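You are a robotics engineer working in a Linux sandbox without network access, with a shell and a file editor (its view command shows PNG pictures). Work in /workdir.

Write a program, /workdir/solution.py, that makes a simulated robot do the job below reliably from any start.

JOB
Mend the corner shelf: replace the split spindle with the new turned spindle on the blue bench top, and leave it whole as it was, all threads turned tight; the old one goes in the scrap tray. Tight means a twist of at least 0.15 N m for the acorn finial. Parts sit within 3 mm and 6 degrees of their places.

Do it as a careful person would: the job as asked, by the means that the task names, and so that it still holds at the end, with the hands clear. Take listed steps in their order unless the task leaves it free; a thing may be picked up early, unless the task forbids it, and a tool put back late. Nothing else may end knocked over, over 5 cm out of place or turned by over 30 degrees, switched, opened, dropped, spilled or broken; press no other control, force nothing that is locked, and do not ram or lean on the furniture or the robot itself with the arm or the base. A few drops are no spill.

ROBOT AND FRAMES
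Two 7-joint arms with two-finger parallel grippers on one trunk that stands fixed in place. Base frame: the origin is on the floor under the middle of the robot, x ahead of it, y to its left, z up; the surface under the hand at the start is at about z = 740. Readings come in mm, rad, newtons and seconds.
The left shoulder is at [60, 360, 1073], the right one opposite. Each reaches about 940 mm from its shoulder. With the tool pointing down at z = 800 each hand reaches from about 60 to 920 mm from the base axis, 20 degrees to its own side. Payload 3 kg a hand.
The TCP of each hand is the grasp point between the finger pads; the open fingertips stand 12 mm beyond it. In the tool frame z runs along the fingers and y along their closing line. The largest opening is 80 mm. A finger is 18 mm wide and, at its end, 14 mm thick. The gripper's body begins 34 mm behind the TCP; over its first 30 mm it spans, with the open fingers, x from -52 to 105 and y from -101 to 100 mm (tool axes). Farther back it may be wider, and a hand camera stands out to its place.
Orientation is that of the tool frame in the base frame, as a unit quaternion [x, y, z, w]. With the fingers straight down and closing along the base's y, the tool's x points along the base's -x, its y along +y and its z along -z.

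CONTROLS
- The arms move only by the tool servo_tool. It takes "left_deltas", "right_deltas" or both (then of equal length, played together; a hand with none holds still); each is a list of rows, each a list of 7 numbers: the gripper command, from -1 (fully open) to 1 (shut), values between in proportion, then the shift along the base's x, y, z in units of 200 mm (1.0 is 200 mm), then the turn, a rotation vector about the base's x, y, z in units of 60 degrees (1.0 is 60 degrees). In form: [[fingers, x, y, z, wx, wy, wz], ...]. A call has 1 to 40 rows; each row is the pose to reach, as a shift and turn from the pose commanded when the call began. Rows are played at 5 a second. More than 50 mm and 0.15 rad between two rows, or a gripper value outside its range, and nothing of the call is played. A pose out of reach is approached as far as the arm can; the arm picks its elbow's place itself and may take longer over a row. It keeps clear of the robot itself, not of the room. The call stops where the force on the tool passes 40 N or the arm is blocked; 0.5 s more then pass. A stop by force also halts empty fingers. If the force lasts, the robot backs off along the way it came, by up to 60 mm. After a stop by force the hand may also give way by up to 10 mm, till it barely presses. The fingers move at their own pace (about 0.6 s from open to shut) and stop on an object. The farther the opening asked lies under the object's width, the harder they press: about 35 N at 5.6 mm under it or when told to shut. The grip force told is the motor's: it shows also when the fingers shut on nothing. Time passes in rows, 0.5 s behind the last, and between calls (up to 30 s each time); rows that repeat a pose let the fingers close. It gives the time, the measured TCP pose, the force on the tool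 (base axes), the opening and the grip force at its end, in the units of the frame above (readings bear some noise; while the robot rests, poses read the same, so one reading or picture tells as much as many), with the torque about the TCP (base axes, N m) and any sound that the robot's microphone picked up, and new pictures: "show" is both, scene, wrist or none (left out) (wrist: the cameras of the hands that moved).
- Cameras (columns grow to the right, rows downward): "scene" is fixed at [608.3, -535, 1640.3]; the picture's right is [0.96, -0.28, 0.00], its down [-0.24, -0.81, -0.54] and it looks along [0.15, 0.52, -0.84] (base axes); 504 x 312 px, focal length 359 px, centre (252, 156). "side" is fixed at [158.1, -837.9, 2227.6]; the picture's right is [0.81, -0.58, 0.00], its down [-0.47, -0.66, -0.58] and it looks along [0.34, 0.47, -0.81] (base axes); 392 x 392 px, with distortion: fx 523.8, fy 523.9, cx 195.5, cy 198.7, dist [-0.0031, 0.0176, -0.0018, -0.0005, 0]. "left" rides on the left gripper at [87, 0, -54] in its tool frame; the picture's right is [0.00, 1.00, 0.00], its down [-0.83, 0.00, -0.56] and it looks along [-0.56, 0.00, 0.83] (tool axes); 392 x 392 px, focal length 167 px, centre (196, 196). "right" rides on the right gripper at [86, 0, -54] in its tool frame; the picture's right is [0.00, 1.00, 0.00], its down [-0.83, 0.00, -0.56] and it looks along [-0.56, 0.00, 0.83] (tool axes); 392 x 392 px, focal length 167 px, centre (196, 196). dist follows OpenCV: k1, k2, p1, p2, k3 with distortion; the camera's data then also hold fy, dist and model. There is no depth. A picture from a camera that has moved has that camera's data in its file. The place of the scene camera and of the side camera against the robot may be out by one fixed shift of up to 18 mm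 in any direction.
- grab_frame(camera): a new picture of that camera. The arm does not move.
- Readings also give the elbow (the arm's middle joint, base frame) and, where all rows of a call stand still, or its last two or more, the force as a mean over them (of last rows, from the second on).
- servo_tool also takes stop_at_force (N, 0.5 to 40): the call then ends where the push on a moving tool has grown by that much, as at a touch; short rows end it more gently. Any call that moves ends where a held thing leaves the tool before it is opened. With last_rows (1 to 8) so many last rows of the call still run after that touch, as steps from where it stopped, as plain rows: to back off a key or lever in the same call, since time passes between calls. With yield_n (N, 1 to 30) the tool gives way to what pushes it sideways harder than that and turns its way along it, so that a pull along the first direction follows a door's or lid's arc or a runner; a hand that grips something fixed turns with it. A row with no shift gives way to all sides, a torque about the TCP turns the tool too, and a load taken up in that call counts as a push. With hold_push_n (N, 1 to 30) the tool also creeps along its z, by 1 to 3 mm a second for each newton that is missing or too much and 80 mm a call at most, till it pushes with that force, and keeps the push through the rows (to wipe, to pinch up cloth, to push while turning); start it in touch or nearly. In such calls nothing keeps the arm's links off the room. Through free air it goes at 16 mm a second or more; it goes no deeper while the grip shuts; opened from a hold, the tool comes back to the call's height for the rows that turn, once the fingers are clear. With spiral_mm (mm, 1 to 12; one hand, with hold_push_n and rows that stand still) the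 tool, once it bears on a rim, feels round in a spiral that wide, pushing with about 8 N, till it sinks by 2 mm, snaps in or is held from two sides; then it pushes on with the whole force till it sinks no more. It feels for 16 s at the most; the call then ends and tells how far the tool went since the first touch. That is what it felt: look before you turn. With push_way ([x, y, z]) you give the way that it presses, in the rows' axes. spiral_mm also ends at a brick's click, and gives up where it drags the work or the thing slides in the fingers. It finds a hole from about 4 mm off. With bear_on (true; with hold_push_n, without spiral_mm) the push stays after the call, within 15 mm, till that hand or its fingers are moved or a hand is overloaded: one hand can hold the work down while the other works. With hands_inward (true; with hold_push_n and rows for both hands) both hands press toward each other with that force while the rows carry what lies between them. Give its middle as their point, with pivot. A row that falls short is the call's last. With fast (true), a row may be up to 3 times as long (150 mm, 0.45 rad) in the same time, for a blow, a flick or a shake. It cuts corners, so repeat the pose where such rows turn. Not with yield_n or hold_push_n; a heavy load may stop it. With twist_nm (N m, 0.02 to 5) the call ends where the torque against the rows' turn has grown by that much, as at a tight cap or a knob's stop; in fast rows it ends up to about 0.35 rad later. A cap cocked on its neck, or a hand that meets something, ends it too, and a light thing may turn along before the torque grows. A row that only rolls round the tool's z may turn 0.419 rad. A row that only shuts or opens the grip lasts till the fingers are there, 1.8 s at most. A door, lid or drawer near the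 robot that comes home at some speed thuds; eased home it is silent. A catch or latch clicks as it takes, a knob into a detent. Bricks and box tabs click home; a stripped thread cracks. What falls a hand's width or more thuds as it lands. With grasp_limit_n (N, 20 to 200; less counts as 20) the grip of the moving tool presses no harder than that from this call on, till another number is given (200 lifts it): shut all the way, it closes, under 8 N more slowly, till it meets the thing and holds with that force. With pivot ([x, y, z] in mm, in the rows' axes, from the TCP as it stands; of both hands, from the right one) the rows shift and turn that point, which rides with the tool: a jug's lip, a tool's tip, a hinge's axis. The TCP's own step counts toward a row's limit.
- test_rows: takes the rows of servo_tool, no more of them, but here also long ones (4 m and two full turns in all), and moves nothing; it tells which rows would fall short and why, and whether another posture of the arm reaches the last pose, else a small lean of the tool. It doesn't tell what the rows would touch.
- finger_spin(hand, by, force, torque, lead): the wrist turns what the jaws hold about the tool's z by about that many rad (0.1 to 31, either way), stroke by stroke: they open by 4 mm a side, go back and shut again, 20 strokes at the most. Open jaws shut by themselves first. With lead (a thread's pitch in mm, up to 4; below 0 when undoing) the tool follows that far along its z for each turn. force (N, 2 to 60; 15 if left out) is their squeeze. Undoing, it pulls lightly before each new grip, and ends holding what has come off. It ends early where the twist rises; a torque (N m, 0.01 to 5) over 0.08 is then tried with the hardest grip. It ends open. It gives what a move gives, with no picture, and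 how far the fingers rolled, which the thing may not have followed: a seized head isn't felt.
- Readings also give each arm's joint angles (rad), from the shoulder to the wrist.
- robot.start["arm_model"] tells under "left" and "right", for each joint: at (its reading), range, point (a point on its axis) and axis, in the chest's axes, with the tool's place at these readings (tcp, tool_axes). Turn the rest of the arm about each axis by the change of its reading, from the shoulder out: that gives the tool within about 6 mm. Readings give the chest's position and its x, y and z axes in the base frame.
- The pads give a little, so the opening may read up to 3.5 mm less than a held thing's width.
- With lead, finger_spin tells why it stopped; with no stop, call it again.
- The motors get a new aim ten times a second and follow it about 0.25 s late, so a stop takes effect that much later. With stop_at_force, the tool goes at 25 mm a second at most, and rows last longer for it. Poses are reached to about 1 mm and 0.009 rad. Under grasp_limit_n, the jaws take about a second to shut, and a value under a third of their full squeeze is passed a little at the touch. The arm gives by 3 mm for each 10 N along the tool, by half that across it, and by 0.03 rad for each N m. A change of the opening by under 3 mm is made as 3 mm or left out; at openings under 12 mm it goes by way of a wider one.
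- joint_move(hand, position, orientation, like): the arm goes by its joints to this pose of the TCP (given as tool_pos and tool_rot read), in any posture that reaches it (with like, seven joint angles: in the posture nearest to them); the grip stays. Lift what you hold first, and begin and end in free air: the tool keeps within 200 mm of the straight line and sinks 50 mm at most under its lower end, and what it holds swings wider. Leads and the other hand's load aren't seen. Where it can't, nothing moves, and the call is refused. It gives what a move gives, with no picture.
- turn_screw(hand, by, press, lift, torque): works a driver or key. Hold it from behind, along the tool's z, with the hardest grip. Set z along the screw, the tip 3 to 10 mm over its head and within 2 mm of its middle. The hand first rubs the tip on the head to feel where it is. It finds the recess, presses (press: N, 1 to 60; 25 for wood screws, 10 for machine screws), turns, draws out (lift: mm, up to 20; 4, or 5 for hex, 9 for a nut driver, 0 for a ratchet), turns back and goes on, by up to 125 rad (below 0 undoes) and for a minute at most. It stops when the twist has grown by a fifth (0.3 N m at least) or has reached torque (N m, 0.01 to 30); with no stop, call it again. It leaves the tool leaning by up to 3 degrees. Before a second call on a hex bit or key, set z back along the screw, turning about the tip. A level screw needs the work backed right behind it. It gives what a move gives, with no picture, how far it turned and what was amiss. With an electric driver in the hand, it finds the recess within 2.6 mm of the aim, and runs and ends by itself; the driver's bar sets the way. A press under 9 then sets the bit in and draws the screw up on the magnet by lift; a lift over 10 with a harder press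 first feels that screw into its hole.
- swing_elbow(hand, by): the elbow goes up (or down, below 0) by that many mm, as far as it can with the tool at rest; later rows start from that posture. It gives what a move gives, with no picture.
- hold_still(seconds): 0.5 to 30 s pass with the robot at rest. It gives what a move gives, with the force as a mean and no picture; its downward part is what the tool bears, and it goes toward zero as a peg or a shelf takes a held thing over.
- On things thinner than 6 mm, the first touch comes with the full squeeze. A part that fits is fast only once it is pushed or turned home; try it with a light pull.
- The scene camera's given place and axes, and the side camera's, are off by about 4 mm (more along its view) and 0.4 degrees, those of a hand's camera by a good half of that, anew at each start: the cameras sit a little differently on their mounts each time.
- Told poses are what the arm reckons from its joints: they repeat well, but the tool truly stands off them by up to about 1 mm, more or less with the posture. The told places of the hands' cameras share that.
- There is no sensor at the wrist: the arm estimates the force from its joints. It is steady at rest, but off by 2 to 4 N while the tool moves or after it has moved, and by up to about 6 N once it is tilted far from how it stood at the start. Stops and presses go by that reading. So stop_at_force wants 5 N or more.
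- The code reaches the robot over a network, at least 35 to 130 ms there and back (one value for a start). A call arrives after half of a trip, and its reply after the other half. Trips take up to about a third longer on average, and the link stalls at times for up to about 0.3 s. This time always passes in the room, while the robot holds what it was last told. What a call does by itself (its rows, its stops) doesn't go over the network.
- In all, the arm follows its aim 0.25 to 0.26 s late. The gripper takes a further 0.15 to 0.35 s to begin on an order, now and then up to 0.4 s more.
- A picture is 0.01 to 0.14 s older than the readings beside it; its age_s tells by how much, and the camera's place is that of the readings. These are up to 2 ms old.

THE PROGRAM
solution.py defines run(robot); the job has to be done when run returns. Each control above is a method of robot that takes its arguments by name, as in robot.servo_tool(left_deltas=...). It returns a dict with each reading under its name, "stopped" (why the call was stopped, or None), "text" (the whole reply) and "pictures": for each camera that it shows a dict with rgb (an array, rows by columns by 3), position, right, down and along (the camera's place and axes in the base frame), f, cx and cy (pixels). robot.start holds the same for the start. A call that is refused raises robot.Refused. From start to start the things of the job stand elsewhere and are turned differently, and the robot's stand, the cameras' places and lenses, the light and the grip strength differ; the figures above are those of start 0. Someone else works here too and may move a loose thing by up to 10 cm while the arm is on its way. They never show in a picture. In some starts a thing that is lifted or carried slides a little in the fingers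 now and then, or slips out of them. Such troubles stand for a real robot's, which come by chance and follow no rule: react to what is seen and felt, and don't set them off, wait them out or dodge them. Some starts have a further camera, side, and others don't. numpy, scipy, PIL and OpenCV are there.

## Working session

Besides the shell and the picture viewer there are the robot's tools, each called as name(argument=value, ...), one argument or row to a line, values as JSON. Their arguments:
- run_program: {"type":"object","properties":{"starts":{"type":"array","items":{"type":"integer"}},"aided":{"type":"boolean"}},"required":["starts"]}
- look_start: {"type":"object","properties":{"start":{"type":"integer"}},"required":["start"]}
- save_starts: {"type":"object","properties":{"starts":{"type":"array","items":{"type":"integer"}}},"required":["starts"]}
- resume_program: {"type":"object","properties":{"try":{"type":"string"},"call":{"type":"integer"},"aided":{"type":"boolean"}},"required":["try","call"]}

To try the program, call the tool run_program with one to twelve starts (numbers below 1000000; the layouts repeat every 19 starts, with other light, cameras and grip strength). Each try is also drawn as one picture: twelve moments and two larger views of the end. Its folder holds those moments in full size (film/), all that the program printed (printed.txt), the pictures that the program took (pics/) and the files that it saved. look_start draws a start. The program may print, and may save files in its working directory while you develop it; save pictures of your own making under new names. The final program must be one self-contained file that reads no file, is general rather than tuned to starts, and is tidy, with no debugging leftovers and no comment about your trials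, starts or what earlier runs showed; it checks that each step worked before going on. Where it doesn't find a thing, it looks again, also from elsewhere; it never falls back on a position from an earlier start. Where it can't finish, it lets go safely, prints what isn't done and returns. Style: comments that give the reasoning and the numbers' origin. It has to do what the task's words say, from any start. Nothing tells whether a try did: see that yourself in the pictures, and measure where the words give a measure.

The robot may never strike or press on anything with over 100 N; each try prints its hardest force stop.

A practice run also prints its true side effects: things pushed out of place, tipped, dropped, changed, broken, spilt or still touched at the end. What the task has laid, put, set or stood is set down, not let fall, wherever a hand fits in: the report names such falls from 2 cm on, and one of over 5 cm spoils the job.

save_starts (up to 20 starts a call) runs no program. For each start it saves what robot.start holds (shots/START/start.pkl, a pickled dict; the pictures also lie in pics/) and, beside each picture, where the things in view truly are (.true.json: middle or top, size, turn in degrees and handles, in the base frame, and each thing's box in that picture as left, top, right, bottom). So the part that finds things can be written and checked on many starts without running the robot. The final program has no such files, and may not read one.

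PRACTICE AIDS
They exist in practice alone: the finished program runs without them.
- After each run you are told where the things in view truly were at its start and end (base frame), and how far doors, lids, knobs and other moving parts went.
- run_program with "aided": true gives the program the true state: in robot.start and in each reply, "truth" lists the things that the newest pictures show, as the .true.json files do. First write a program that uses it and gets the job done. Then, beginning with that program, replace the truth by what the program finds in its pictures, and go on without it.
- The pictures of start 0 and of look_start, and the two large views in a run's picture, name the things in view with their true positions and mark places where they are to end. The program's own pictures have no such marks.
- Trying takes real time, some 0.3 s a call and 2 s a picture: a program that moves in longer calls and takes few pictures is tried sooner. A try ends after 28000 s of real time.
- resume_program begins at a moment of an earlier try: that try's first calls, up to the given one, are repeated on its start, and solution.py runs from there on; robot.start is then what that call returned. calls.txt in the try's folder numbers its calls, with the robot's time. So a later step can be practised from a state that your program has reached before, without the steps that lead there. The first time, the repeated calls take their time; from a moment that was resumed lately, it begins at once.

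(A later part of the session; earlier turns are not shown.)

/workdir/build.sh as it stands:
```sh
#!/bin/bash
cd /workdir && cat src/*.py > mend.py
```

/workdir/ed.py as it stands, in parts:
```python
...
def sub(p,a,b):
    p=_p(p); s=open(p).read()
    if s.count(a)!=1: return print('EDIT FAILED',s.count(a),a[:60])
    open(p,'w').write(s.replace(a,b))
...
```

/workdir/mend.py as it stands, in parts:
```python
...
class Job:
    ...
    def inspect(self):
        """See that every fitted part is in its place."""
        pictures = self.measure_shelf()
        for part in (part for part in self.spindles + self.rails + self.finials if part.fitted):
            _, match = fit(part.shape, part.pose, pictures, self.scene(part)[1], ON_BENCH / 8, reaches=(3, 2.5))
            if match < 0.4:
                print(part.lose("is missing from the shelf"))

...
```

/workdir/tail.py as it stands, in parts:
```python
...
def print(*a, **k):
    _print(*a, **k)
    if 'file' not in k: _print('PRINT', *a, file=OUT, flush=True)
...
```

```bash
cd /workdir && python - <<'E'
from ed import *
sub('d','''            if match < 0.4:
                print(part.lose''','''            if match < 0.35:        # in a rail's shadow, only half of a spindle's outline may show
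                print(part.lose''')
E
./build.sh; sed -n 1,60p src/a_models.py; cat src/c_hand.py
```

```text
"""Mend the corner shelf: swap its split spindle for the new one.

The spindles are caught between the board and two rails, which three acorn
finials clamp on the posts' studs. So the finials and the rails come off and
wait on the bench, the spindles change places, and all goes back in reverse.
The right hand does all of it. Things are found by matching measured shapes to
its camera's pictures, afresh before every grasp and every fitting. A part that
slips out of the fingers is hunted for, stood up again and taken anew.

Lengths are in mm and angles in rad. A pose is a 4 x 4 matrix.
"""
import itertools
from functools import partial

import cv2
import numpy as np
from numpy.linalg import inv
from scipy.ndimage import map_coordinates, maximum_filter1d
from scipy.optimize import least_squares
from scipy.spatial import cKDTree
from scipy.spatial.transform import Rotation

# ---------------------------------------------------------------- the things
# Sizes are measured on close-up pictures. The shelf's frame lies on the bench
# under the corner post, x along the lower rail and y along the upper one.
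BENCH = 740.0
SPAN = 197.0                # from post to post
BOARD_TOP = 20.0
RAIL_SEAT = 80.0            # the posts' shoulders
RAIL_TOP = 98.0
STUD_TOP = 105.0
TENON = 8.0                 # length of a spindle's round end
POSTS = [(0.0, SPAN), (0.0, 0.0), (SPAN, 0.0)]
SOCKETS = [(SPAN * k / 4, 0.0) for k in (1, 2, 3)] + [(0.0, SPAN * k / 4) for k in (1, 2, 3)]

RING = 20                   # points round a circle
NO_POINTS = np.zeros((0, 3))

# What a surface looks like; NOTHING is the bench, OTHER any thing but the one looked for.
NOTHING, DARK, STEEL, WOOD, PALE, RED, OTHER, HIDDEN = range(8)


class Failed(Exception):
    """A step did not work out."""


class NoRoom(Failed):
    """The hand can't get to where it is needed."""


def pose(x=0.0, y=0.0, z=0.0, yaw=0.0, pitch=0.0, roll=0.0):
    result = np.eye(4)
    result[:3, :3] = Rotation.from_euler("ZYX", [yaw, pitch, roll]).as_matrix()
    result[:3, 3] = x, y, z
    return result


def moved(frame, points):
    return np.asarray(points, float) @ frame[:3, :3].T + frame[:3, 3]

# -------------------------------------------------------------------- moving
ROLL_ROW = 0.415            # a row that only rolls may turn 0.419
STROKE = 5.39               # 13 such rows; the wrist's whole range is 5.72
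PLAY = 22                   # how much wider than a thing the fingers open for it


def tool_pose(point, yaw, lean=0.0):
    """Fingers down, the camera looking along yaw; a lean above 0 lowers the camera's side."""
    return pose(*point, yaw, np.pi - lean)


class Hand:
    """One arm. Every move is asked for from the measured pose, so repeating it corrects it."""

    def __init__(self, robot, side):
        self.robot, self.side, self.reply = robot, side, robot.start
        mirror = 1 if side == "right" else -1
        self.shoulder = np.array([60, -360 * mirror, 1073.0])
        self.mid_roll = 0.785 * mirror      # the yaw off the arm's direction with the wrist mid-range
        self.mount = np.zeros(6)
        self.opening = 80.0
        self.load = None

    def reading(self, name):
        return self.reply[f"{self.side}_{name}"]

    @property
    def pose(self):
        result = pose(*self.reading("tool_pos"))
        result[:3, :3] = Rotation.from_quat(self.reading("tool_rot")).as_matrix()
        return result

    def look(self):
        shot = self.robot.grab_frame(camera=self.side)["pictures"][self.side]
        return Picture(shot, self.pose, self.reading("grip_width"), self.mount)

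    def polar(self, tool):
        """Distance, bearing, height, wrist roll and lean: paths straight in these stay within reach."""
        x, y, _ = tool[:3, 3] - self.shoulder
        bearing = np.arctan2(y, x)
        return np.array([np.hypot(x, y), bearing, tool[2, 3], wrapped(yaw_of(tool) - bearing - self.mid_roll),
                         np.arctan2(-tool[2, 0], -tool[2, 2])])

    def from_polar(self, distance, bearing, z, roll, lean):
        x, y = self.shoulder[:2] + distance * np.array([np.cos(bearing), np.sin(bearing)])
        return tool_pose((x, y, z), bearing + self.mid_roll + roll, lean)

    def nearest(self, tool):
        """The nearest pose in easy reach, for looking."""
        far = np.sqrt(760 ** 2 - (tool[2, 3] + 210 - self.shoulder[2]) ** 2)
        return self.from_polar(*np.clip(self.polar(tool), [350, -2, 0, -2.6, -1], [far, 2, 2000, 2.6, 1]))

    def stretch(self, tool):
        """From shoulder to wrist, 719 mm at most. By the arm's model, the wrist is 207 mm behind the TCP, 88 mm off."""
        x, y, z = moved(inv(tool), self.shoulder)
        return np.hypot(np.hypot(x, y) - 88, z + 207)

    def within(self, tool, stretch):
        """The pose, drawn in towards the shoulder till it takes no more than that stretch."""
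        for _ in range(3):
            tool = self.from_polar(*self.polar(tool) - [max(0, self.stretch(tool) - stretch), 0, 0, 0, 0])
        return tool

    def spare_reach(self, tool):
        """How far a pose is from the arm's limits; a hundredth of a radian of roll counts as 1 mm."""
        _, _, _, roll, lean = self.polar(tool)
        folded = np.hypot(*(moved(tool, (0, 0, -207)) - self.shoulder)[:2])
        return min(708 - self.stretch(tool), folded - 310, 100 * (2.8 - roll), 100 * (roll + 2.8 - 1.8 * max(lean, 0)))

    def call(self, control, **arguments):
        self.reply = getattr(self.robot, control)(**arguments)
        stopped = self.reply["stopped"] or ""
        if self.load and ("left the tool" in stopped or self.reading("grip_width") < 5):
            raise self.unload().lose("slipped out of the fingers")
        return stopped

    def play(self, rows, **options):
        """Play rows of (opening, shift, turn); tells whether they were stopped."""
        deltas = [[1 - opening / 40, *(np.array(shift) / 200).tolist(), *(np.array(turn) / np.radians(60)).tolist()]
                  for opening, shift, turn in rows]
        self.opening = rows[-1][0]
        return self.call("servo_tool", **{f"{self.side}_deltas": deltas}, **options)

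    def fingers(self, opening, squeeze=200):
        self.play([(opening, (0, 0, 0), (0, 0, 0))], grasp_limit_n=squeeze)

    def move(self, target, step):
        """Head for a pose, step mm to a row, for at most half a turn."""
        now = self.pose
        start, end = self.polar(now), self.polar(target)
        change = end - start
        length = np.linalg.norm(change[:3] * [1, max(start[0], end[0]), 1])
        count = int(max(length / step, (abs(change[1] + change[3]) + abs(change[4])) / 0.135)) + 1
        limit = max(700, self.stretch(now), self.stretch(target))
        for count in itertools.count(count):
            path = [self.within(self.from_polar(*p), limit) for p in np.linspace(start, end, count + 1)[1:]] + [target]
            if max(map(gap, [now] + path, path)) < 48:
                break
        if self.play([(self.opening, (p - now)[:3, 3], Rotation.from_matrix((p @ inv(now))[:3, :3]).as_rotvec())
                      for p in path[:22]]):
            raise Failed(f"the {self.side} hand was stopped on its way to {np.round(target[:3, 3])}")

    def go(self, target, step=40.0):
        """Go to a pose through what should be free air."""
        for _ in range(6):
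            if gap(self.pose, target) < 2.5 and twist(self.pose, target) < 0.03:
                return
            self.move(target, step)
        raise Failed(f"the {self.side} hand can't get to {np.round(target[:3, 3])}")

    def retire(self):
        """Go to rest by the joints, which unwinds them; coming from straight ahead keeps the elbow in."""
        for x, z in ((540, 1140), (370, 1200)):
            if self.call("joint_move", hand=self.side, position=[x, self.shoulder[1], z], orientation=[0, 1, 0, 0],
                         like=[0, -0.5, 0, 2.3, 0, 1.2, 0]):
                raise Failed(f"the {self.side} arm can't get to its rest")

    def settle(self, target):
        """Close the last millimetre, which the joints' friction leaves."""
        for _ in range(3):
            if np.hypot(*(self.pose - target)[:2, 3]) > 0.3 or twist(self.pose, target) > 0.005:
                self.move(target, 5)

    def feel_down(self, z, step=5.0, tries=4):
        """Sink to a height or till something is touched; gives the height reached.

        The force reading wanders by a few newtons, so a stop counts only if another try gets no deeper.
        """
        for _ in range(tries):
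            before = self.pose[2, 3]
            count = min(39, int(abs(before - z) / step) + 1)
            rows = [(self.opening, (0, 0, dz), (0, 0, 0)) for dz in np.linspace(0, z - before, count + 1)[1:]]
            stopped = self.play(rows, stop_at_force=6)
            if not stopped or self.pose[2, 3] < z + 4 or before - self.pose[2, 3] < 1:
                break
        return self.pose[2, 3]

    def wiggle(self):
        """Circle and swivel, so that each hole that is up to 3 mm off passes over its pin.

        Sinking by 4 mm meanwhile presses with 13 N at most, as the arm gives by 3 mm for 10 N.
        """
        shares = np.linspace(0, 1, 41)[1:]
        sizes, angles = np.sin(np.pi * shares), 10 * np.pi * shares
        rows = [(0, (3 * size * np.cos(a), 3 * size * np.sin(a), -4 * share), (0, 0, 0.015 * size * np.sin(0.45 * a)))
                for share, size, a in zip(shares, sizes, angles)]
        self.play(rows, stop_at_force=25)

    def roll_to_end(self, way):
        """Wind the wrist back so that a whole stroke is free; way is 1 for anticlockwise from above."""
        by = self.reading("joint angles")[6] * np.sign(self.mid_roll) + self.mid_roll - way * STROKE / 2
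        turns = np.linspace(0, by, int(abs(by) / ROLL_ROW) + 2)[1:]
        self.play([(self.opening, (0, 0, 0), (0, 0, turn)) for turn in turns])

    def stroke(self, way, squeeze, keep=False):
        """Grip, turn by a stroke while following the 1 mm thread, and unless keep, let go and wind back."""
        rise = way * STROKE / (2 * np.pi)
        shares = np.linspace(0, 1, 14)
        rows = [(0, (0, 0, rise * s), (0, 0, way * STROKE * s)) for s in [*shares, 1]]
        if not keep:
            rows += [(36, (0, 0, rise), (0, 0, way * STROKE * s)) for s in shares[::-1]]
        if self.play(rows, grasp_limit_n=squeeze):
            raise Failed("a finial can't be turned")

    def grip(self, least, most):
        """Shut the fingers; tells whether they hold something that thick. The pads give by up to 3.5 mm."""
        opening = self.opening
        self.fingers(0)
        if least - 4 < self.reading("grip_width") < most + 2:
            return True
        self.fingers(max(opening, least + 10))
        return False

    def take(self, part):
        """Grip a part and count it as the load. The jaws square and centre it."""
        spine = inv(self.pose) @ part.pose @ part.spine
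        along, side, up = spine[:3, :3].T
        if isinstance(part, Rail):
            face, least = (side, 24) if abs(side[1]) > abs(up[1]) else (up, 18)
        else:
            face, least = unit([0, 1, 0] - along[1] * along), part.width
        # A fallen part may be caught askew, by a thin place or by its ends.
        if not (self.grip(least, least) if part.base else self.grip(9, 76)):
            raise part.lose("isn't between the fingers")
        pivot = pose(*spine[:3, 3] - (spine[:3, 3] @ along) * along)
        square = np.cross(face * np.sign(face[1]), (0, 1, 0)) * (self.reading("grip_width") < least + 2)
        square = unit(square) * np.arcsin(min(1, np.linalg.norm(square)))
        part.place = pivot @ nudge(np.r_[0, -pivot[1, 3], 0, square]) @ inv(pivot) @ spine @ inv(part.spine)
        self.load, part.base, part.fitted = part, self, False

    def unload(self):
        part, self.load = self.load, None
        part.base, part.place = None, part.pose
        return part

    def let_go(self):
        if self.load:
            self.unload()
        self.fingers(min(80, self.reading("grip_width") + PLAY))


def clearance(tool, opening, points):
    """The least distance between points and the hand, as boxes measured on the other hand's pictures of it."""
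    inner, outer = opening / 2, opening / 2 + 19
    boxes = np.array([[(-10, inner, -36), (10, outer, 12)], [(-10, -outer, -36), (10, -inner, 12)],     # fingers
                      [(-21, -102, -60), (21, 102, -36)], [(-32, -102, -150), (32, 102, -60)],          # palm
                      [(-54, -17, -100), (106, 17, -45)], [(-50, -50, -260), (50, 50, -100)]])          # camera, wrist
    local = moved(inv(tool), points)[:, None]
    return np.linalg.norm(np.maximum(0, np.maximum(boxes[:, 0] - local, local - boxes[:, 1])), axis=2).min(initial=100)
```

```bash
cd /workdir && sed -n 215,350p src/b_vision.py; python -m pyflakes mend.py 2>&1 | head; awk 'length>120' mend.py | wc -l
```

```text
def search(shape, picture, centre, others, radius=330, step=4.0):
    """Find a shape on the bench within radius of centre. Gives what fit gives.

    The likely places are those where its colour fills it and bare bench surrounds it;
    the outline decides between them.
    """
    chance = np.random.default_rng(0)
    sizes = np.array([np.linalg.norm(np.ptp(points, axis=0)) ** 1.5 for _, points in shape])
    inside = np.array([points.mean(0) + np.sqrt(chance.uniform(0.1, 0.9)) * (chance.choice(points) - points.mean(0))
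                       for _, points in (shape[k] for k in chance.choice(len(shape), 240, p=sizes / sizes.sum()))])
    corners = points_of(shape)
    plan = np.vstack([corners[:, :2] + 8 * np.array([np.cos(a), np.sin(a)]) for a in np.arange(8) * np.pi / 4])
    loop = cv2.convexHull(plan.astype(np.float32))[:, 0]
    around = np.pad(spaced(loop, cv2.arcLength(loop, True) / 50)[0], ((0, 0), (0, 1)))

    pad = int(np.linalg.norm(plan, axis=1).max() / step) + 2
    count = 2 * int(radius / step) + 1
    xs, ys = (c + step * (np.arange(count + 2 * pad) - count // 2 - pad) for c in centre[:2])
    taken = cv2.dilate(picture.draw(others), np.ones((3, 3), np.uint8)) > 0
    own = {RED: picture.red, PALE: picture.wood + picture.paper}.get(shape[0][0], picture.wood)
    own = np.where(taken, np.float32(0.3), own)
    levels = np.round(inside[:, 2] / 5).astype(int)
    layers = {k: picture.from_above(own, xs, ys, BENCH + 5 * k, 0.5) for k in set(levels)}
    # The bench shows beside a thing's foot on its near side, and beside its top on the far side.
    bench = np.where(taken, np.float32(0.7), picture.bench + picture.paper / 2)
    heights = BENCH + np.linspace(0, corners[:, 2].max(), 4)
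    bare = np.max([picture.from_above(bench, xs, ys, z, 0.6) for z in heights], axis=0)
    tests = [(inside, [layers[k] for k in levels]), (around, [bare] * len(around))]
    finds = []
    for yaw in np.radians(np.arange(0, 360, 5)):
        score = 1.0
        for points, layers in tests:
            cells = np.round(moved(pose(yaw=yaw), points)[:, :2] / step).astype(int) + pad
            score = score * sum(layer[i:i + count, j:j + count] for layer, (i, j) in zip(layers, cells)) / len(cells)
        i, j = np.unravel_index(score.argmax(), score.shape)
        finds.append((score[i, j], pose(xs[i + pad], ys[j + pad], BENCH, yaw)))
    tried = []
    for score, start in sorted(finds, key=lambda find: -find[0]):
        if score > 0.4 and len(tried) < 6 and all(twist(start, other) > 0.3 for other, _, _, _ in tried):
            tried.append((start, score, *fit(shape, start, [picture], others, reaches=(8, 8, 5, 3, 2.5))))
    return max(tried, key=lambda t: t[1] * t[3])[2:] if tried else (None, 0.0)


def rough_scorer(core, pictures, others, ground):
    """A function that rates many spines at once (rows of x, y, z, yaw, pitch, roll).

    A core scores where it is wood-coloured and its outline runs along edges that no known thing explains.
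    """
    length, width, height, rounding = core
    count = 3 + int(length / 12)
    angles = np.radians(np.r_[[0] * count, [180] * count, 45, 90, 135, 225, 270, 315])[:, None, None]
    stations = length * np.r_[np.tile(np.linspace(-0.95, 0.95, count), 2), 1, 1, 1, -1, -1, -1][:, None, None]
    maps = [picture.strange_edges(others) for picture in pictures]

    def rate(spines, blur):
        turns, total = Rotation.from_euler("ZYX", spines[:, 3:]).as_matrix(), 0
        for picture, edges in zip(pictures, maps):
            along, side, up = np.einsum("ij,njk->kni", picture.axes, turns)
            centres = picture.seen_from(spines[:, :3])
            across = unit(np.cross(along, centres))
            normals = np.cos(angles) * across + np.sin(angles) * np.cross(unit(centres), across)
            out = rounding + width * np.abs((normals * side).sum(2)) + height * np.abs((normals * up).sum(2))
            axis = centres + stations * along
            found = picture.pick(cv2.GaussianBlur(edges, (0, 0), blur), axis + out[..., None] * normals)
            x, y, _ = normals.transpose(2, 0, 1)
            agreement = (found[..., 0] * (x * x - y * y) + found[..., 1] * 2 * x * y) / (x * x + y * y)
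            total = total + (agreement * picture.pick(picture.wood, axis)).mean(0)
        ends = spines[:, :3] + np.array([-length, 0, length])[:, None, None] * turns[:, :, 0]
        return total * (ends[..., 2] - rounding - height > ground(ends) - 4).all(0)
    return rate


def hunt(part, pictures, centre, radius, others, ground, likely):
    """Find a part within radius of centre, at a likely pose or lying anyhow. Gives what fit gives."""
    chance, count = np.random.default_rng(0), 200000
    length, width, height, rounding = part.core
    pitch = np.choose(chance.choice(3, count, p=(0.6, 0.15, 0.25)), (0, -np.pi / 2, chance.normal(0, 0.2, count)))
    roll = chance.choice((0, np.pi / 2), count)
    spots = centre + chance.uniform(-radius, radius, (count, 2))
    floor = np.maximum(ground(spots), BENCH + chance.uniform(-STUD_TOP, STUD_TOP, count))
    z = floor + rounding + length * np.abs(np.sin(pitch)) + np.cos(pitch) * np.where(roll, width, height)
    spines = np.column_stack([spots, z, chance.uniform(0, np.pi, count), pitch, roll])
    rate = rough_scorer(part.core, pictures, others, ground)
    scores = np.concatenate([rate(batch, 2) for batch in np.split(spines, 40)])
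    # The best guesses climb by random steps, on ever sharper edges.
    for keep, blur in ((2000, 2), (800, 1), (300, 0.5)):
        spines = spines[np.argsort(-scores)]
        _, firsts = np.unique(np.round(spines[:, :3] / (4 + length / 8)), axis=0, return_index=True)
        spines = spines[np.sort(firsts)[:keep]]
        keep = len(spines)
        scores = rate(spines, blur)
        for _ in range(60):
            steps = chance.normal(size=(keep, 6)) * chance.uniform(0.2, 1, (keep, 1)) * blur
            trials = spines + steps * [2, 2, 2, 2 / length, 2 / length, 0.1]
            lengthwise = Rotation.from_euler("ZYX", spines[:, 3:]).apply([length / 10, 0, 0])
            trials[:, :3] += lengthwise * chance.normal(size=(keep, 1))
            better = rate(trials, blur)
            spines[better > scores] = trials[better > scores]
            scores = np.maximum(scores, better)
    guesses = []
    for spine in (pose(*spines[k]) for k in np.argsort(-scores) if scores[k] > 0.6 * scores.max()):
        if len(guesses) < 4 and sum(gap(spine, other) < 8 + length for other in guesses) < 2:
            guesses.append(spine)
    # The core looks the same from either end and either way up; the true outline doesn't.
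    starts = [guess @ pose(yaw=yaw, roll=roll) @ inv(part.spine)
              for guess in guesses for yaw in (0, np.pi) for roll in ((0, np.pi) if width else (0,))]
    # Farther off, so little of an outline may show that it matches by chance.
    starts += [start for start in likely if np.linalg.norm((start @ part.spine)[:2, 3] - centre) < radius]
    finds = [(None, 0.0)]
    for start in starts:
        place, match = fit(part.shape, start, pictures, others, ANYHOW, start @ part.spine, reaches=(4, 3, 3, 2.5))
        points = points_of(placed(part.shape, place))
        finds.append((place, match * (points[:, 2] > ground(points) - 4).all()))
    return max(finds, key=lambda find: find[1])


def blemish(picture, spindle, others):
    """How much colour a spindle's belly loses along a line with sound wood on both sides; 0 if it isn't in view.

    A split is pale and black, and gives over 0.1. Grain and shadows give under 0.05.
    """
    towards = picture.position - spindle[:3, 3]
    angles = heading(towards) + np.linspace(-1, 1, 17)
    points = spindle[:3, 3] + [[(7 * np.cos(a), 7 * np.sin(a), z) for a in angles] for z in range(24, 53, 2)]
    pixels = picture.project(points)
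    covered = picture.read((picture.hidden | (picture.draw(others) > 0)).astype(np.uint8), pixels, 0, 1).any(1)
    if covered.mean() > 0.4 or np.hypot(*towards[:2]) < 0.5 * towards[2]:
        return 0.0
    warmth = picture.read(picture.warmth, pixels[~covered])
    left, right = (np.maximum.accumulate(warmth[:, ::way], axis=1)[:, ::way] for way in (1, -1))
    return (np.minimum(left, right) - warmth).max(1).mean()


python3.13: No module named pyflakes
0
```

```bash
cd /workdir && ./build.sh && cp mend.py solution.py && cp mend.py final_v3.py && python -c "import solution" && md5sum solution.py
```

```text
c68e581333f58d1d7e30c758145a5d95  solution.py
```

run_program(
  starts=[400,401,402,403,404,405,406,407,408,409,410,411],
)

```text
start 400: the program ran to its end; ended at 893 s after 405 calls; force stops 0; side effects: none; picture: runs/052_start400/film.png
truly, at the start (base frame, mm): galleried corner shelf middle [561.0, -96.0, 793.0], turned 111.0 degrees; turned spindle middle [674.0, -108.0, 790.0], turned 111.0 degrees; turned spindle middle [615.0, -360.0, 789.0], turned -90.0 degrees; turned spindle middle [638.0, -16.0, 790.0], turned 111.0 degrees; turned spindle middle [646.0, -172.0, 790.0], turned 111.0 degrees; turned spindle middle [600.0, -190.0, 790.0], turned 111.0 degrees; turned spindle middle [554.0, -207.0, 790.0], turned 111.0 degrees; lower gallery rail middle [656.0, -60.0, 829.0], turned 111.0 degrees; upper gallery rail middle [598.0, -190.0, 829.0], turned -159.0 degrees; acorn finial middle [692.0, -154.0, 857.0], turned 111.0 degrees; acorn finial middle [620.0, 30.0, 857.0], turned 111.0 degrees; acorn finial middle [508.0, -225.0, 857.0], turned 111.0 degrees; split spindle middle [656.0, -62.0, 790.0],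 turned 111.0 degrees; scrap tray top [615.0, 230.0, 744.0], turned -90.0 degrees; scrap tray middle [615.0, 230.0, 757.0], turned -90.0 degrees
truly, at the end (base frame, mm): galleried corner shelf middle [556.0, -94.0, 793.0], turned 112.0 degrees; turned spindle middle [669.0, -104.0, 790.0], turned 113.0 degrees; turned spindle middle [651.0, -59.0, 790.0], turned -70.0 degrees; turned spindle middle [632.0, -13.0, 790.0], turned 112.0 degrees; turned spindle middle [642.0, -169.0, 790.0], turned 112.0 degrees; turned spindle middle [596.0, -187.0, 790.0], turned 112.0 degrees; turned spindle middle [551.0, -206.0, 790.0], turned 111.0 degrees; lower gallery rail middle [650.0, -56.0, 829.0], turned 112.0 degrees; upper gallery rail middle [594.0, -188.0, 829.0], turned -158.0 degrees; acorn finial middle [688.0, -150.0, 857.0], turned 148.0 degrees; acorn finial middle [614.0, 32.0, 857.0], turned 165.0 degrees; acorn finial middle [505.0, -224.0, 857.0], turned -124.0 degrees; split spindle middle [613.0, 247.0, 751.0], turned -100.0 degrees; scrap tray top [615.0, 230.0, 744.0], turned -90.0 degrees
The shelf is mended.

start 401: the program ran to its end; ended at 1202 s after 577 calls; force stops 0; side effects: none; picture: runs/052_start401/film.png
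truly, at the start (base frame, mm): galleried corner shelf middle [675.0, -81.0, 793.0], turned -176.0 degrees; turned spindle middle [720.0, 23.0, 790.0], turned -176.0 degrees; turned spindle middle [615.0, -260.0, 789.0], turned -90.0 degrees; turned spindle middle [622.0, 17.0, 790.0], turned -176.0 degrees; turned spindle middle [773.0, -22.0, 790.0], turned -176.0 degrees; turned spindle middle [776.0, -72.0, 790.0], turned -176.0 degrees; turned spindle middle [779.0, -121.0, 790.0], turned -176.0 degrees; lower gallery rail middle [669.0, 20.0, 829.0], turned -176.0 degrees; upper gallery rail middle [776.0, -74.0, 829.0], turned -86.0 degrees; acorn finial middle [769.0, 27.0, 857.0], turned -176.0 degrees; acorn finial middle [573.0, 14.0, 857.0], turned -176.0 degrees; acorn finial middle [782.0, -170.0, 857.0], turned -176.0 degrees; split spindle middle [671.0, 20.0, 790.0], turned -176.0 degrees; scrap tray top [620.0, 154.0, 744.0], turned -20.0 degrees; scrap tray middle [620.0, 154.0, 757.0], turned -20.0 degrees
truly, at the end (base frame, mm): galleried corner shelf middle [672.0, -85.0, 793.0], turned -177.0 degrees; turned spindle middle [718.0, 19.0, 790.0], turned -177.0 degrees; turned spindle middle [669.0, 16.0, 790.0], turned -72.0 degrees; turned spindle middle [620.0, 13.0, 790.0], turned -177.0 degrees; turned spindle middle [770.0, -28.0, 790.0], turned -178.0 degrees; turned spindle middle [772.0, -77.0, 790.0], turned -178.0 degrees; turned spindle middle [775.0, -126.0, 790.0], turned -178.0 degrees; lower gallery rail middle [667.0, 16.0, 829.0], turned -177.0 degrees; upper gallery rail middle [772.0, -78.0, 829.0], turned -87.0 degrees; acorn finial middle [767.0, 21.0, 857.0], turned 50.0 degrees; acorn finial middle [570.0, 11.0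, 857.0], turned 91.0 degrees; acorn finial middle [778.0, -175.0, 857.0], turned -156.0 degrees; split spindle middle [607.0, 166.0, 752.0], turned 60.0 degrees; scrap tray top [621.0, 154.0, 744.0], turned -20.0 degrees
Trying to fit the lower rail: the lower rail slipped out of the fingers
Trying to fit the corner finial: the corner finial slipped out of the fingers
Trying to fit the third finial: the third finial slipped out of the fingers
The shelf is mended.

start 402: the program ran to its end; ended at 1085 s after 484 calls; force stops 0; side effects: none; picture: runs/052_start402/film.png
truly, at the start (base frame, mm): galleried corner shelf middle [466.0, 11.0, 793.0], turned 163.0 degrees; turned spindle middle [546.0, 92.0, 790.0], turned 163.0 degrees; turned spindle middle [615.0, -260.0, 789.0], turned -90.0 degrees; turned spindle middle [452.0, 122.0, 790.0], turned 163.0 degrees; turned spindle middle [578.0, 31.0, 790.0], turned 163.0 degrees; turned spindle middle [564.0, -16.0, 790.0], turned 163.0 degrees; turned spindle middle [549.0, -63.0, 790.0], turned 163.0 degrees; lower gallery rail middle [497.0, 108.0, 829.0], turned 163.0 degrees; upper gallery rail middle [563.0, -18.0, 829.0], turned -107.0 degrees; acorn finial middle [593.0, 78.0, 857.0], turned 163.0 degrees; acorn finial middle [405.0, 136.0, 857.0], turned 163.0 degrees; acorn finial middle [535.0, -110.0, 857.0], turned 163.0 degrees; split spindle middle [499.0, 107.0, 790.0], turned 163.0 degrees; scrap tray top [615.0, 330.0, 744.0], turned -90.0 degrees; scrap tray middle [615.0, 330.0, 757.0], turned -90.0 degrees; shelf leaflet middle [896.0, 5.0, 873.0], turned -80.0 degrees
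truly, at the end (base frame, mm): galleried corner shelf middle [461.0, 9.0, 793.0], turned 163.0 degrees; turned spindle middle [540.0, 91.0, 790.0], turned 164.0 degrees; turned spindle middle [493.0, 105.0, 790.0], turned -69.0 degrees; turned spindle middle [446.0, 119.0, 790.0], turned 164.0 degrees; turned spindle middle [573.0, 29.0, 790.0], turned 163.0 degrees; turned spindle middle [559.0, -18.0, 790.0], turned 163.0 degrees; turned spindle middle [545.0, -65.0, 790.0], turned 163.0 degrees; lower gallery rail middle [491.0, 106.0, 829.0], turned 163.0 degrees; upper gallery rail middle [559.0, -19.0, 829.0], turned -107.0 degrees; acorn finial middle [588.0, 77.0, 857.0], turned -79.0 degrees; acorn finial middle [399.0, 134.0, 857.0], turned -103.0 degrees; acorn finial middle [530.0, -112.0, 857.0], turned 74.0 degrees; split spindle middle [609.0, 316.0, 752.0], turned -20.0 degrees; scrap tray top [615.0, 331.0, 744.0], turned -90.0 degrees
The shelf is mended.

start 403: the program ran to its end; ended at 896 s after 406 calls; force stops 0; side effects: none; picture: runs/052_start403/film.png
truly, at the start (base frame, mm): galleried corner shelf middle [654.0, -129.0, 793.0], turned 105.0 degrees; turned spindle middle [766.0, -153.0, 790.0], turned 105.0 degrees; turned spindle middle [665.0, -310.0, 789.0], turned -90.0 degrees; turned spindle middle [740.0, -58.0, 790.0], turned 105.0 degrees; turned spindle middle [731.0, -213.0, 790.0], turned 105.0 degrees; turned spindle middle [683.0, -226.0, 790.0], turned 105.0 degrees; turned spindle middle [636.0, -239.0, 790.0], turned 105.0 degrees; lower gallery rail middle [752.0, -104.0, 829.0], turned 105.0 degrees; upper gallery rail middle [681.0, -227.0, 829.0], turned -165.0 degrees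; acorn finial middle [778.0, -201.0, 857.0], turned 105.0 degrees; acorn finial middle [727.0, -10.0, 857.0], turned 105.0 degrees; acorn finial middle [588.0, -252.0, 857.0], turned 105.0 degrees; split spindle middle [753.0, -105.0, 790.0], turned 105.0 degrees; scrap tray top [665.0, 280.0, 744.0], turned -90.0 degrees; scrap tray middle [665.0, 280.0, 757.0], turned -90.0 degrees
truly, at the end (base frame, mm): galleried corner shelf middle [653.0, -124.0, 793.0], turned 105.0 degrees; turned spindle middle [764.0, -148.0, 790.0], turned 106.0 degrees; turned spindle middle [751.0, -100.0, 790.0], turned -96.0 degrees; turned spindle middle [739.0, -53.0, 790.0], turned 105.0 degrees; turned spindle middle [729.0, -208.0, 790.0], turned 105.0 degrees; turned spindle middle [681.0, -221.0, 790.0], turned 104.0 degrees; turned spindle middle [634.0, -234.0, 790.0], turned 105.0 degrees; lower gallery rail middle [750.0, -98.0, 829.0], turned 105.0 degrees; upper gallery rail middle [680.0, -222.0, 829.0], turned -165.0 degrees; acorn finial middle [777.0, -196.0, 857.0], turned 146.0 degrees; acorn finial middle [726.0, -5.0, 857.0], turned 137.0 degrees; acorn finial middle [587.0, -246.0, 857.0], turned 19.0 degrees; split spindle middle [661.0, 279.0, 752.0], turned 120.0 degrees; scrap tray top [666.0, 281.0, 744.0], turned -90.0 degrees
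The shelf is mended.

start 404: the program ran to its end; ended at 1099 s after 493 calls; force stops 0; side effects: none; picture: runs/052_start404/film.png
truly, at the start (base frame, mm): galleried corner shelf middle [618.0, -114.0, 793.0], turned 162.0 degrees; turned spindle middle [699.0, -34.0, 790.0], turned 162.0 degrees; turned spindle middle [615.0, -360.0, 789.0], turned -90.0 degrees; turned spindle middle [605.0, -4.0, 790.0], turned 162.0 degrees; turned spindle middle [731.0, -96.0, 790.0], turned 162.0 degrees; turned spindle middle [715.0, -143.0, 790.0], turned 162.0 degrees; turned spindle middle [700.0, -190.0, 790.0], turned 162.0 degrees; lower gallery rail middle [650.0, -18.0, 829.0], turned 162.0 degrees; upper gallery rail middle [715.0, -145.0, 829.0], turned -108.0 degrees; acorn finial middle [746.0, -49.0, 857.0], turned 162.0 degrees; acorn finial middle [558.0, 11.0, 857.0], turned 162.0 degrees; acorn finial middle [685.0, -237.0, 857.0], turned 162.0 degrees; split spindle middle [652.0, -19.0, 790.0], turned 162.0 degrees; scrap tray top [615.0, 230.0, 744.0], turned -90.0 degrees; scrap tray middle [615.0, 230.0, 757.0], turned -90.0 degrees; shelf leaflet middle [889.0, -193.0, 873.0], turned -89.0 degrees
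truly, at the end (base frame, mm): galleried corner shelf middle [618.0, -114.0, 793.0], turned 161.0 degrees; turned spindle middle [699.0, -35.0, 790.0], turned 162.0 degrees; turned spindle middle [652.0, -20.0, 790.0], turned -61.0 degrees; turned spindle middle [606.0, -3.0, 790.0], turned 162.0 degrees; turned spindle middle [730.0, -98.0, 790.0], turned 161.0 degrees; turned spindle middle [714.0, -145.0, 790.0], turned 161.0 degrees; turned spindle middle [698.0, -191.0, 790.0], turned 161.0 degrees; lower gallery rail middle [650.0, -19.0, 829.0], turned 161.0 degrees; upper gallery rail middle [713.0, -146.0, 829.0], turned -109.0 degrees; acorn finial middle [746.0, -51.0, 857.0], turned 178.0 degrees; acorn finial middle [560.0, 12.0, 857.0], turned 152.0 degrees; acorn finial middle [682.0, -238.0, 857.0], turned -177.0 degrees; split spindle middle [611.0, 234.0, 752.0], turned -100.0 degrees; scrap tray top [615.0, 231.0, 744.0], turned -90.0 degrees
The shelf is mended.

start 405: the program ran to its end; ended at 982 s after 428 calls; force stops 0; side effects: none; picture: runs/052_start405/film.png
truly, at the start (base frame, mm): galleried corner shelf middle [631.0, -159.0, 793.0], turned -176.0 degrees; turned spindle middle [676.0, -54.0, 790.0], turned -176.0 degrees; turned spindle middle [615.0, -310.0, 789.0], turned -90.0 degrees; turned spindle middle [578.0, -61.0, 790.0], turned -176.0 degrees; turned spindle middle [729.0, -100.0, 790.0], turned -176.0 degrees; turned spindle middle [732.0, -149.0, 790.0], turned -176.0 degrees; turned spindle middle [736.0, -198.0, 790.0], turned -176.0 degrees; lower gallery rail middle [625.0, -58.0, 829.0], turned -176.0 degrees; upper gallery rail middle [732.0, -151.0, 829.0], turned -86.0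 degrees; acorn finial middle [725.0, -51.0, 857.0], turned -176.0 degrees; acorn finial middle [529.0, -64.0, 857.0], turned -176.0 degrees; acorn finial middle [739.0, -247.0, 857.0], turned -176.0 degrees; split spindle middle [627.0, -58.0, 790.0], turned -176.0 degrees; scrap tray top [630.0, 94.0, 744.0], turned -151.0 degrees; scrap tray middle [630.0, 94.0, 757.0], turned -151.0 degrees
truly, at the end (base frame, mm): galleried corner shelf middle [626.0, -160.0, 793.0], turned -177.0 degrees; turned spindle middle [672.0, -56.0, 790.0], turned -176.0 degrees; turned spindle middle [623.0, -59.0, 790.0], turned -61.0 degrees; turned spindle middle [574.0, -62.0, 790.0], turned -175.0 degrees; turned spindle middle [724.0, -102.0, 790.0], turned -177.0 degrees; turned spindle middle [727.0, -151.0, 790.0], turned -178.0 degrees; turned spindle middle [730.0, -200.0, 790.0], turned -178.0 degrees; lower gallery rail middle [620.0, -59.0, 829.0], turned -176.0 degrees; upper gallery rail middle [727.0, -153.0, 829.0], turned -87.0 degrees; acorn finial middle [721.0, -53.0, 857.0], turned -165.0 degrees; acorn finial middle [524.0, -64.0, 857.0], turned -136.0 degrees; acorn finial middle [733.0, -249.0, 857.0], turned -150.0 degrees; split spindle middle [628.0, 100.0, 752.0], turned -140.0 degrees; scrap tray top [631.0, 95.0, 744.0], turned -151.0 degrees
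The shelf is mended.

start 406: the program ran to its end; ended at 934 s after 402 calls; force stops 0; side effects: none; picture: runs/052_start406/film.png
truly, at the start (base frame, mm): galleried corner shelf middle [471.0, 4.0, 793.0], turned 104.0 degrees; turned spindle middle [582.0, -21.0, 790.0], turned 104.0 degrees; turned spindle middle [615.0, -260.0, 789.0], turned -90.0 degrees; turned spindle middle [558.0, 74.0, 790.0], turned 104.0 degrees; turned spindle middle [546.0, -81.0, 790.0], turned 104.0 degrees; turned spindle middle [499.0, -93.0, 790.0], turned 104.0 degrees; turned spindle middle [451.0, -106.0, 790.0], turned 104.0 degrees; lower gallery rail middle [569.0, 28.0, 829.0], turned 104.0 degrees; upper gallery rail middle [497.0, -94.0, 829.0], turned -166.0 degrees; acorn finial middle [594.0, -69.0, 857.0], turned 104.0 degrees; acorn finial middle [546.0, 122.0, 857.0], turned 104.0 degrees; acorn finial middle [403.0, -118.0, 857.0], turned 104.0 degrees; split spindle middle [570.0, 26.0, 790.0], turned 104.0 degrees; scrap tray top [761.0, 138.0, 744.0], turned -93.0 degrees; scrap tray middle [761.0, 138.0, 757.0], turned -93.0 degrees
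truly, at the end (base frame, mm): galleried corner shelf middle [469.0, 3.0, 793.0], turned 105.0 degrees; turned spindle middle [580.0, -20.0, 790.0], turned 105.0 degrees; turned spindle middle [567.0, 27.0, 790.0], turned -110.0 degrees; turned spindle middle [555.0, 75.0, 790.0], turned 105.0 degrees; turned spindle middle [545.0, -81.0, 790.0], turned 105.0 degrees; turned spindle middle [498.0, -94.0, 790.0], turned 104.0 degrees; turned spindle middle [450.0, -106.0, 790.0], turned 104.0 degrees; lower gallery rail middle [567.0, 29.0, 829.0], turned 105.0 degrees; upper gallery rail middle [496.0, -94.0, 829.0], turned -165.0 degrees; acorn finial middle [593.0, -68.0, 857.0], turned 136.0 degrees; acorn finial middle [542.0, 122.0, 857.0], turned 144.0 degrees; acorn finial middle [403.0, -119.0, 857.0], turned -142.0 degrees; split spindle middle [758.0, 136.0, 752.0], turned -70.0 degrees; scrap tray top [761.0, 138.0, 744.0], turned -93.0 degrees
The shelf is mended.

start 407: the program ran to its end; ended at 1005 s after 436 calls; force stops 0; side effects: none; picture: runs/052_start407/film.png
truly, at the start (base frame, mm): galleried corner shelf middle [499.0, -57.0, 793.0], turned 142.0 degrees; turned spindle middle [602.0, -10.0, 790.0], turned 142.0 degrees; turned spindle middle [615.0, -310.0, 789.0], turned -90.0 degrees; turned spindle middle [525.0, 51.0, 790.0], turned 142.0 degrees; turned spindle middle [610.0, -79.0, 790.0], turned 142.0 degrees; turned spindle middle [580.0, -118.0, 790.0], turned 142.0 degrees; turned spindle middle [549.0, -156.0, 790.0], turned 142.0 degrees; lower gallery rail middle [562.0, 22.0, 829.0], turned 142.0 degrees; upper gallery rail middle [579.0, -119.0, 829.0], turned -128.0 degrees; acorn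 finial middle [641.0, -40.0, 857.0], turned 142.0 degrees; acorn finial middle [486.0, 82.0, 857.0], turned 142.0 degrees; acorn finial middle [519.0, -195.0, 857.0], turned 142.0 degrees; split spindle middle [563.0, 21.0, 790.0], turned 142.0 degrees; scrap tray top [615.0, 280.0, 744.0], turned -90.0 degrees; scrap tray middle [615.0, 280.0, 757.0], turned -90.0 degrees
truly, at the end (base frame, mm): galleried corner shelf middle [493.0, -56.0, 793.0], turned 141.0 degrees; turned spindle middle [596.0, -10.0, 790.0], turned 142.0 degrees; turned spindle middle [558.0, 21.0, 790.0], turned -63.0 degrees; turned spindle middle [520.0, 52.0, 790.0], turned 143.0 degrees; turned spindle middle [604.0, -79.0, 790.0], turned 141.0 degrees; turned spindle middle [573.0, -118.0, 790.0], turned 141.0 degrees; turned spindle middle [543.0, -156.0, 790.0], turned 141.0 degrees; lower gallery rail middle [556.0, 22.0, 829.0], turned 142.0 degrees; upper gallery rail middle [572.0, -120.0, 829.0], turned -128.0 degrees; acorn finial middle [635.0, -41.0, 857.0], turned 170.0 degrees; acorn finial middle [481.0, 82.0, 857.0], turned 140.0 degrees; acorn finial middle [512.0, -194.0, 857.0], turned 144.0 degrees; split spindle middle [610.0, 279.0, 752.0], turned -70.0 degrees; scrap tray top [616.0, 280.0, 744.0], turned -90.0 degrees
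Trying to fit the lower rail: the lower rail isn't between the fingers
The shelf is mended.

start 408: the program ran to its end; ended at 966 s after 431 calls; force stops 0; side effects: none; picture: runs/052_start408/film.png
truly, at the start (base frame, mm): galleried corner shelf middle [564.0, -148.0, 793.0], turned 112.0 degrees; turned spindle middle [677.0, -157.0, 790.0], turned 112.0 degrees; turned spindle middle [615.0, -360.0, 789.0], turned -90.0 degrees; turned spindle middle [640.0, -66.0, 790.0], turned 112.0 degrees; turned spindle middle [651.0, -221.0, 790.0], turned 112.0 degrees; turned spindle middle [605.0, -240.0, 790.0], turned 112.0 degrees; turned spindle middle [560.0, -259.0, 790.0], turned 112.0 degrees; lower gallery rail middle [658.0, -110.0, 829.0], turned 112.0 degrees; upper gallery rail middle [603.0, -241.0, 829.0], turned -158.0 degrees; acorn finial middle [696.0, -203.0, 857.0], turned 112.0 degrees; acorn finial middle [621.0, -21.0, 857.0], turned 112.0 degrees; acorn finial middle [514.0, -278.0, 857.0], turned 112.0 degrees; split spindle middle [659.0, -112.0, 790.0], turned 112.0 degrees; scrap tray top [615.0, 230.0, 744.0], turned -90.0 degrees
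truly, at the end (base frame, mm): galleried corner shelf middle [561.0, -147.0, 793.0], turned 111.0 degrees; turned spindle middle [673.0, -158.0, 790.0], turned 112.0 degrees; turned spindle middle [656.0, -112.0, 790.0], turned -71.0 degrees; turned spindle middle [638.0, -67.0, 790.0], turned 111.0 degrees; turned spindle middle [645.0, -222.0, 790.0], turned 111.0 degrees; turned spindle middle [599.0, -240.0, 790.0], turned 111.0 degrees; turned spindle middle [554.0, -258.0, 790.0], turned 110.0 degrees; lower gallery rail middle [655.0, -110.0, 829.0], turned 111.0 degrees; upper gallery rail middle [598.0, -241.0, 829.0], turned -159.0 degrees; acorn finial middle [692.0, -204.0, 857.0], turned 115.0 degrees; acorn finial middle [620.0, -21.0, 857.0], turned 167.0 degrees; acorn finial middle [508.0, -276.0, 857.0], turned 59.0 degrees; split spindle middle [610.0, 236.0, 752.0], turned 80.0 degrees; scrap tray top [615.0, 231.0, 744.0], turned -90.0 degrees
The shelf is mended.

start 409: the program ran to its end; ended at 935 s after 407 calls; force stops 0; side effects: none; picture: runs/052_start409/film.png
truly, at the start (base frame, mm): galleried corner shelf middle [506.0, -25.0, 793.0], turned -147.0 degrees; turned spindle middle [494.0, 88.0, 790.0], turned -147.0 degrees; turned spindle middle [665.0, -310.0, 789.0], turned -90.0 degrees; turned spindle middle [412.0, 34.0, 790.0], turned -147.0 degrees; turned spindle middle [563.0, 74.0, 790.0], turned -147.0 degrees; turned spindle middle [590.0, 33.0, 790.0], turned -147.0 degrees; turned spindle middle [617.0, -8.0, 790.0], turned -147.0 degrees; lower gallery rail middle [452.0, 60.0, 829.0], turned -147.0 degrees; upper gallery rail middle [591.0, 31.0, 829.0], turned -57.0 degrees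; acorn finial middle [536.0, 115.0, 857.0], turned -147.0 degrees; acorn finial middle [371.0, 7.0, 857.0], turned -147.0 degrees; acorn finial middle [643.0, -49.0, 857.0], turned -147.0 degrees; split spindle middle [453.0, 61.0, 790.0], turned -147.0 degrees; scrap tray top [809.0, 50.0, 744.0], turned 36.0 degrees; scrap tray middle [809.0, 50.0, 757.0], turned 36.0 degrees
truly, at the end (base frame, mm): galleried corner shelf middle [509.0, -23.0, 793.0], turned -146.0 degrees; turned spindle middle [497.0, 91.0, 790.0], turned -146.0 degrees; turned spindle middle [456.0, 63.0, 790.0], turned -52.0 degrees; turned spindle middle [415.0, 36.0, 790.0], turned -147.0 degrees; turned spindle middle [565.0, 77.0, 790.0], turned -147.0 degrees; turned spindle middle [592.0, 36.0, 790.0], turned -148.0 degrees; turned spindle middle [619.0, -5.0, 790.0], turned -146.0 degrees; lower gallery rail middle [454.0, 62.0, 829.0], turned -146.0 degrees; upper gallery rail middle [593.0, 34.0, 829.0], turned -56.0 degrees; acorn finial middle [537.0, 118.0, 857.0], turned -133.0 degrees; acorn finial middle [373.0, 9.0, 857.0], turned -111.0 degrees; acorn finial middle [646.0, -46.0, 857.0], turned -149.0 degrees; split spindle middle [798.0, 44.0, 752.0], turned -60.0 degrees; scrap tray top [809.0, 50.0, 744.0], turned 36.0 degrees
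The shelf is mended.

start 410: the program ran to its end; ended at 942 s after 425 calls; force stops 0; side effects: none; picture: runs/052_start410/film.png
truly, at the start (base frame, mm): galleried corner shelf middle [571.0, -192.0, 793.0], turned 125.0 degrees; turned spindle middle [683.0, -177.0, 790.0], turned 125.0 degrees; turned spindle middle [615.0, -410.0, 789.0], turned -90.0 degrees; turned spindle middle [627.0, -96.0, 790.0], turned 125.0 degrees; turned spindle middle [671.0, -245.0, 790.0], turned 125.0 degrees; turned spindle middle [631.0, -273.0, 790.0], turned 125.0 degrees; turned spindle middle [591.0, -302.0, 790.0], turned 125.0 degrees; lower gallery rail middle [654.0, -135.0, 829.0], turned 125.0 degrees; upper gallery rail middle [629.0, -275.0, 829.0], turned -145.0 degrees; acorn finial middle [712.0, -217.0, 857.0], turned 125.0 degrees; acorn finial middle [599.0, -56.0, 857.0], turned 125.0 degrees; acorn finial middle [550.0, -330.0, 857.0], turned 125.0 degrees; split spindle middle [655.0, -136.0, 790.0], turned 125.0 degrees; scrap tray top [615.0, 180.0, 744.0], turned -90.0 degrees; scrap tray middle [615.0, 180.0, 757.0], turned -90.0 degrees
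truly, at the end (base frame, mm): galleried corner shelf middle [564.0, -192.0, 793.0], turned 124.0 degrees; turned spindle middle [677.0, -179.0, 790.0], turned 124.0 degrees; turned spindle middle [650.0, -138.0, 790.0], turned -71.0 degrees; turned spindle middle [622.0, -97.0, 790.0], turned 124.0 degrees; turned spindle middle [663.0, -248.0, 790.0], turned 123.0 degrees; turned spindle middle [622.0, -275.0, 790.0], turned 122.0 degrees; turned spindle middle [581.0, -302.0, 790.0], turned 123.0 degrees; lower gallery rail middle [649.0, -136.0, 829.0], turned 124.0 degrees; upper gallery rail middle [621.0, -275.0, 829.0], turned -146.0 degrees; acorn finial middle [704.0, -220.0, 857.0], turned 139.0 degrees; acorn finial middle [596.0, -56.0, 857.0], turned 168.0 degrees; acorn finial middle [540.0, -329.0, 857.0], turned 130.0 degrees; split spindle middle [609.0, 184.0, 752.0], turned 80.0 degrees; scrap tray top [614.0, 180.0, 744.0], turned -90.0 degrees
The shelf is mended.

start 411: the program ran to its end; ended at 1040 s after 466 calls; force stops 0; side effects: none; picture: runs/052_start411/film.png
truly, at the start (base frame, mm): galleried corner shelf middle [494.0, -142.0, 793.0], turned 127.0 degrees; turned spindle middle [605.0, -122.0, 790.0], turned 127.0 degrees; turned spindle middle [615.0, -360.0, 789.0], turned -90.0 degrees; turned spindle middle [546.0, -43.0, 790.0], turned 127.0 degrees; turned spindle middle [596.0, -191.0, 790.0], turned 127.0 degrees; turned spindle middle [557.0, -221.0, 790.0], turned 127.0 degrees; turned spindle middle [518.0, -250.0, 790.0], turned 127.0 degrees; lower gallery rail middle [574.0, -81.0, 829.0], turned 127.0 degrees; upper gallery rail middle [555.0, -222.0, 829.0], turned -143.0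 degrees; acorn finial middle [635.0, -161.0, 857.0], turned 127.0 degrees; acorn finial middle [516.0, -4.0, 857.0], turned 127.0 degrees; acorn finial middle [478.0, -280.0, 857.0], turned 127.0 degrees; split spindle middle [576.0, -83.0, 790.0], turned 127.0 degrees; scrap tray top [615.0, 230.0, 744.0], turned -90.0 degrees; scrap tray middle [615.0, 230.0, 757.0], turned -90.0 degrees
truly, at the end (base frame, mm): galleried corner shelf middle [493.0, -142.0, 793.0], turned 128.0 degrees; turned spindle middle [604.0, -121.0, 790.0], turned 128.0 degrees; turned spindle middle [574.0, -82.0, 790.0], turned -62.0 degrees; turned spindle middle [544.0, -43.0, 790.0], turned 128.0 degrees; turned spindle middle [596.0, -190.0, 790.0], turned 127.0 degrees; turned spindle middle [557.0, -220.0, 790.0], turned 127.0 degrees; turned spindle middle [518.0, -251.0, 790.0], turned 127.0 degrees; lower gallery rail middle [573.0, -80.0, 829.0], turned 128.0 degrees; upper gallery rail middle [556.0, -221.0, 829.0], turned -142.0 degrees; acorn finial middle [635.0, -160.0, 857.0], turned 169.0 degrees; acorn finial middle [514.0, -4.0, 857.0], turned 170.0 degrees; acorn finial middle [479.0, -281.0, 857.0], turned 53.0 degrees; split spindle middle [605.0, 229.0, 752.0], turned 90.0 degrees; scrap tray top [615.0, 231.0, 744.0], turned -90.0 degrees
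The shelf is mended.
```

```bash
cd /workdir && cat > /tmp/chk2.py <<'E'
import numpy as np,sys
# end places: shelf, lower row (3), upper row (3), lower rail, upper rail, corner, third, first finial
E={400:[[556,-94],[669,-104],[651,-59],[632,-13],[642,-169],[596,-187],[551,-206],[650,-56],[594,-188],[688,-150],[614,32],[505,-224]],
401:[[672,-85],[718,19],[669,16],[620,13],[770,-28],[772,-77],[775,-126],[667,16],[772,-78],[767,21],[570,11],[778,-175]],
402:[[461,9],[540,91],[493,105],[446,119],[573,29],[559,-18],[545,-65],[491,106],[559,-19],[588,77],[399,134],[530,-112]],
403:[[653,-124],[764,-148],[751,-100],[739,-53],[729,-208],[681,-221],[634,-234],[750,-98],[680,-222],[777,-196],[726,-5],[587,-246]],
404:[[618,-114],[699,-35],[652,-20],[606,-3],[730,-98],[714,-145],[698,-191],[650,-19],[713,-146],[746,-51],[560,12],[682,-238]],
405:[[626,-160],[672,-56],[623,-59],[574,-62],[724,-102],[727,-151],[730,-200],[620,-59],[727,-153],[721,-53],[524,-64],[733,-249]],
406:[[469,3],[580,-20],[567,27],[555,75],[545,-81],[498,-94],[450,-106],[567,29],[496,-94],[593,-68],[542,122],[403,-119]],
407:[[493,-56],[596,-10],[558,21],[520,52],[604,-79],[573,-118],[543,-156],[556,22],[572,-120],[635,-41],[481,82],[512,-194]],
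408:[[561,-147],[673,-158],[656,-112],[638,-67],[645,-222],[599,-240],[554,-258],[655,-110],[598,-241],[692,-204],[620,-21],[508,-276]],
409:[[509,-23],[497,91],[456,63],[415,36],[565,77],[592,36],[619,-5],[454,62],[593,34],[537,118],[373,9],[646,-46]],
410:[[564,-192],[677,-179],[650,-138],[622,-97],[663,-248],[622,-275],[581,-302],[649,-136],[621,-275],[704,-220],[596,-56],[540,-329]],
411:[[493,-142],[604,-121],[574,-82],[544,-43],[596,-190],[557,-220],[518,-251],[573,-80],[556,-221],[635,-160],[514,-4],[479,-281]]}
exec(''.join(open('/tmp/chk.py').readlines()[-7:]))
E
python /tmp/chk2.py
```

```text
400 max off 1.2 mm
401 max off 1.2 mm
402 max off 0.9 mm
403 max off 1.5 mm
404 max off 1.4 mm
405 max off 1.0 mm
406 max off 1.0 mm
407 max off 1.2 mm
408 max off 1.4 mm
409 max off 1.1 mm
410 max off 1.1 mm
411 max off 1.0 mm
```

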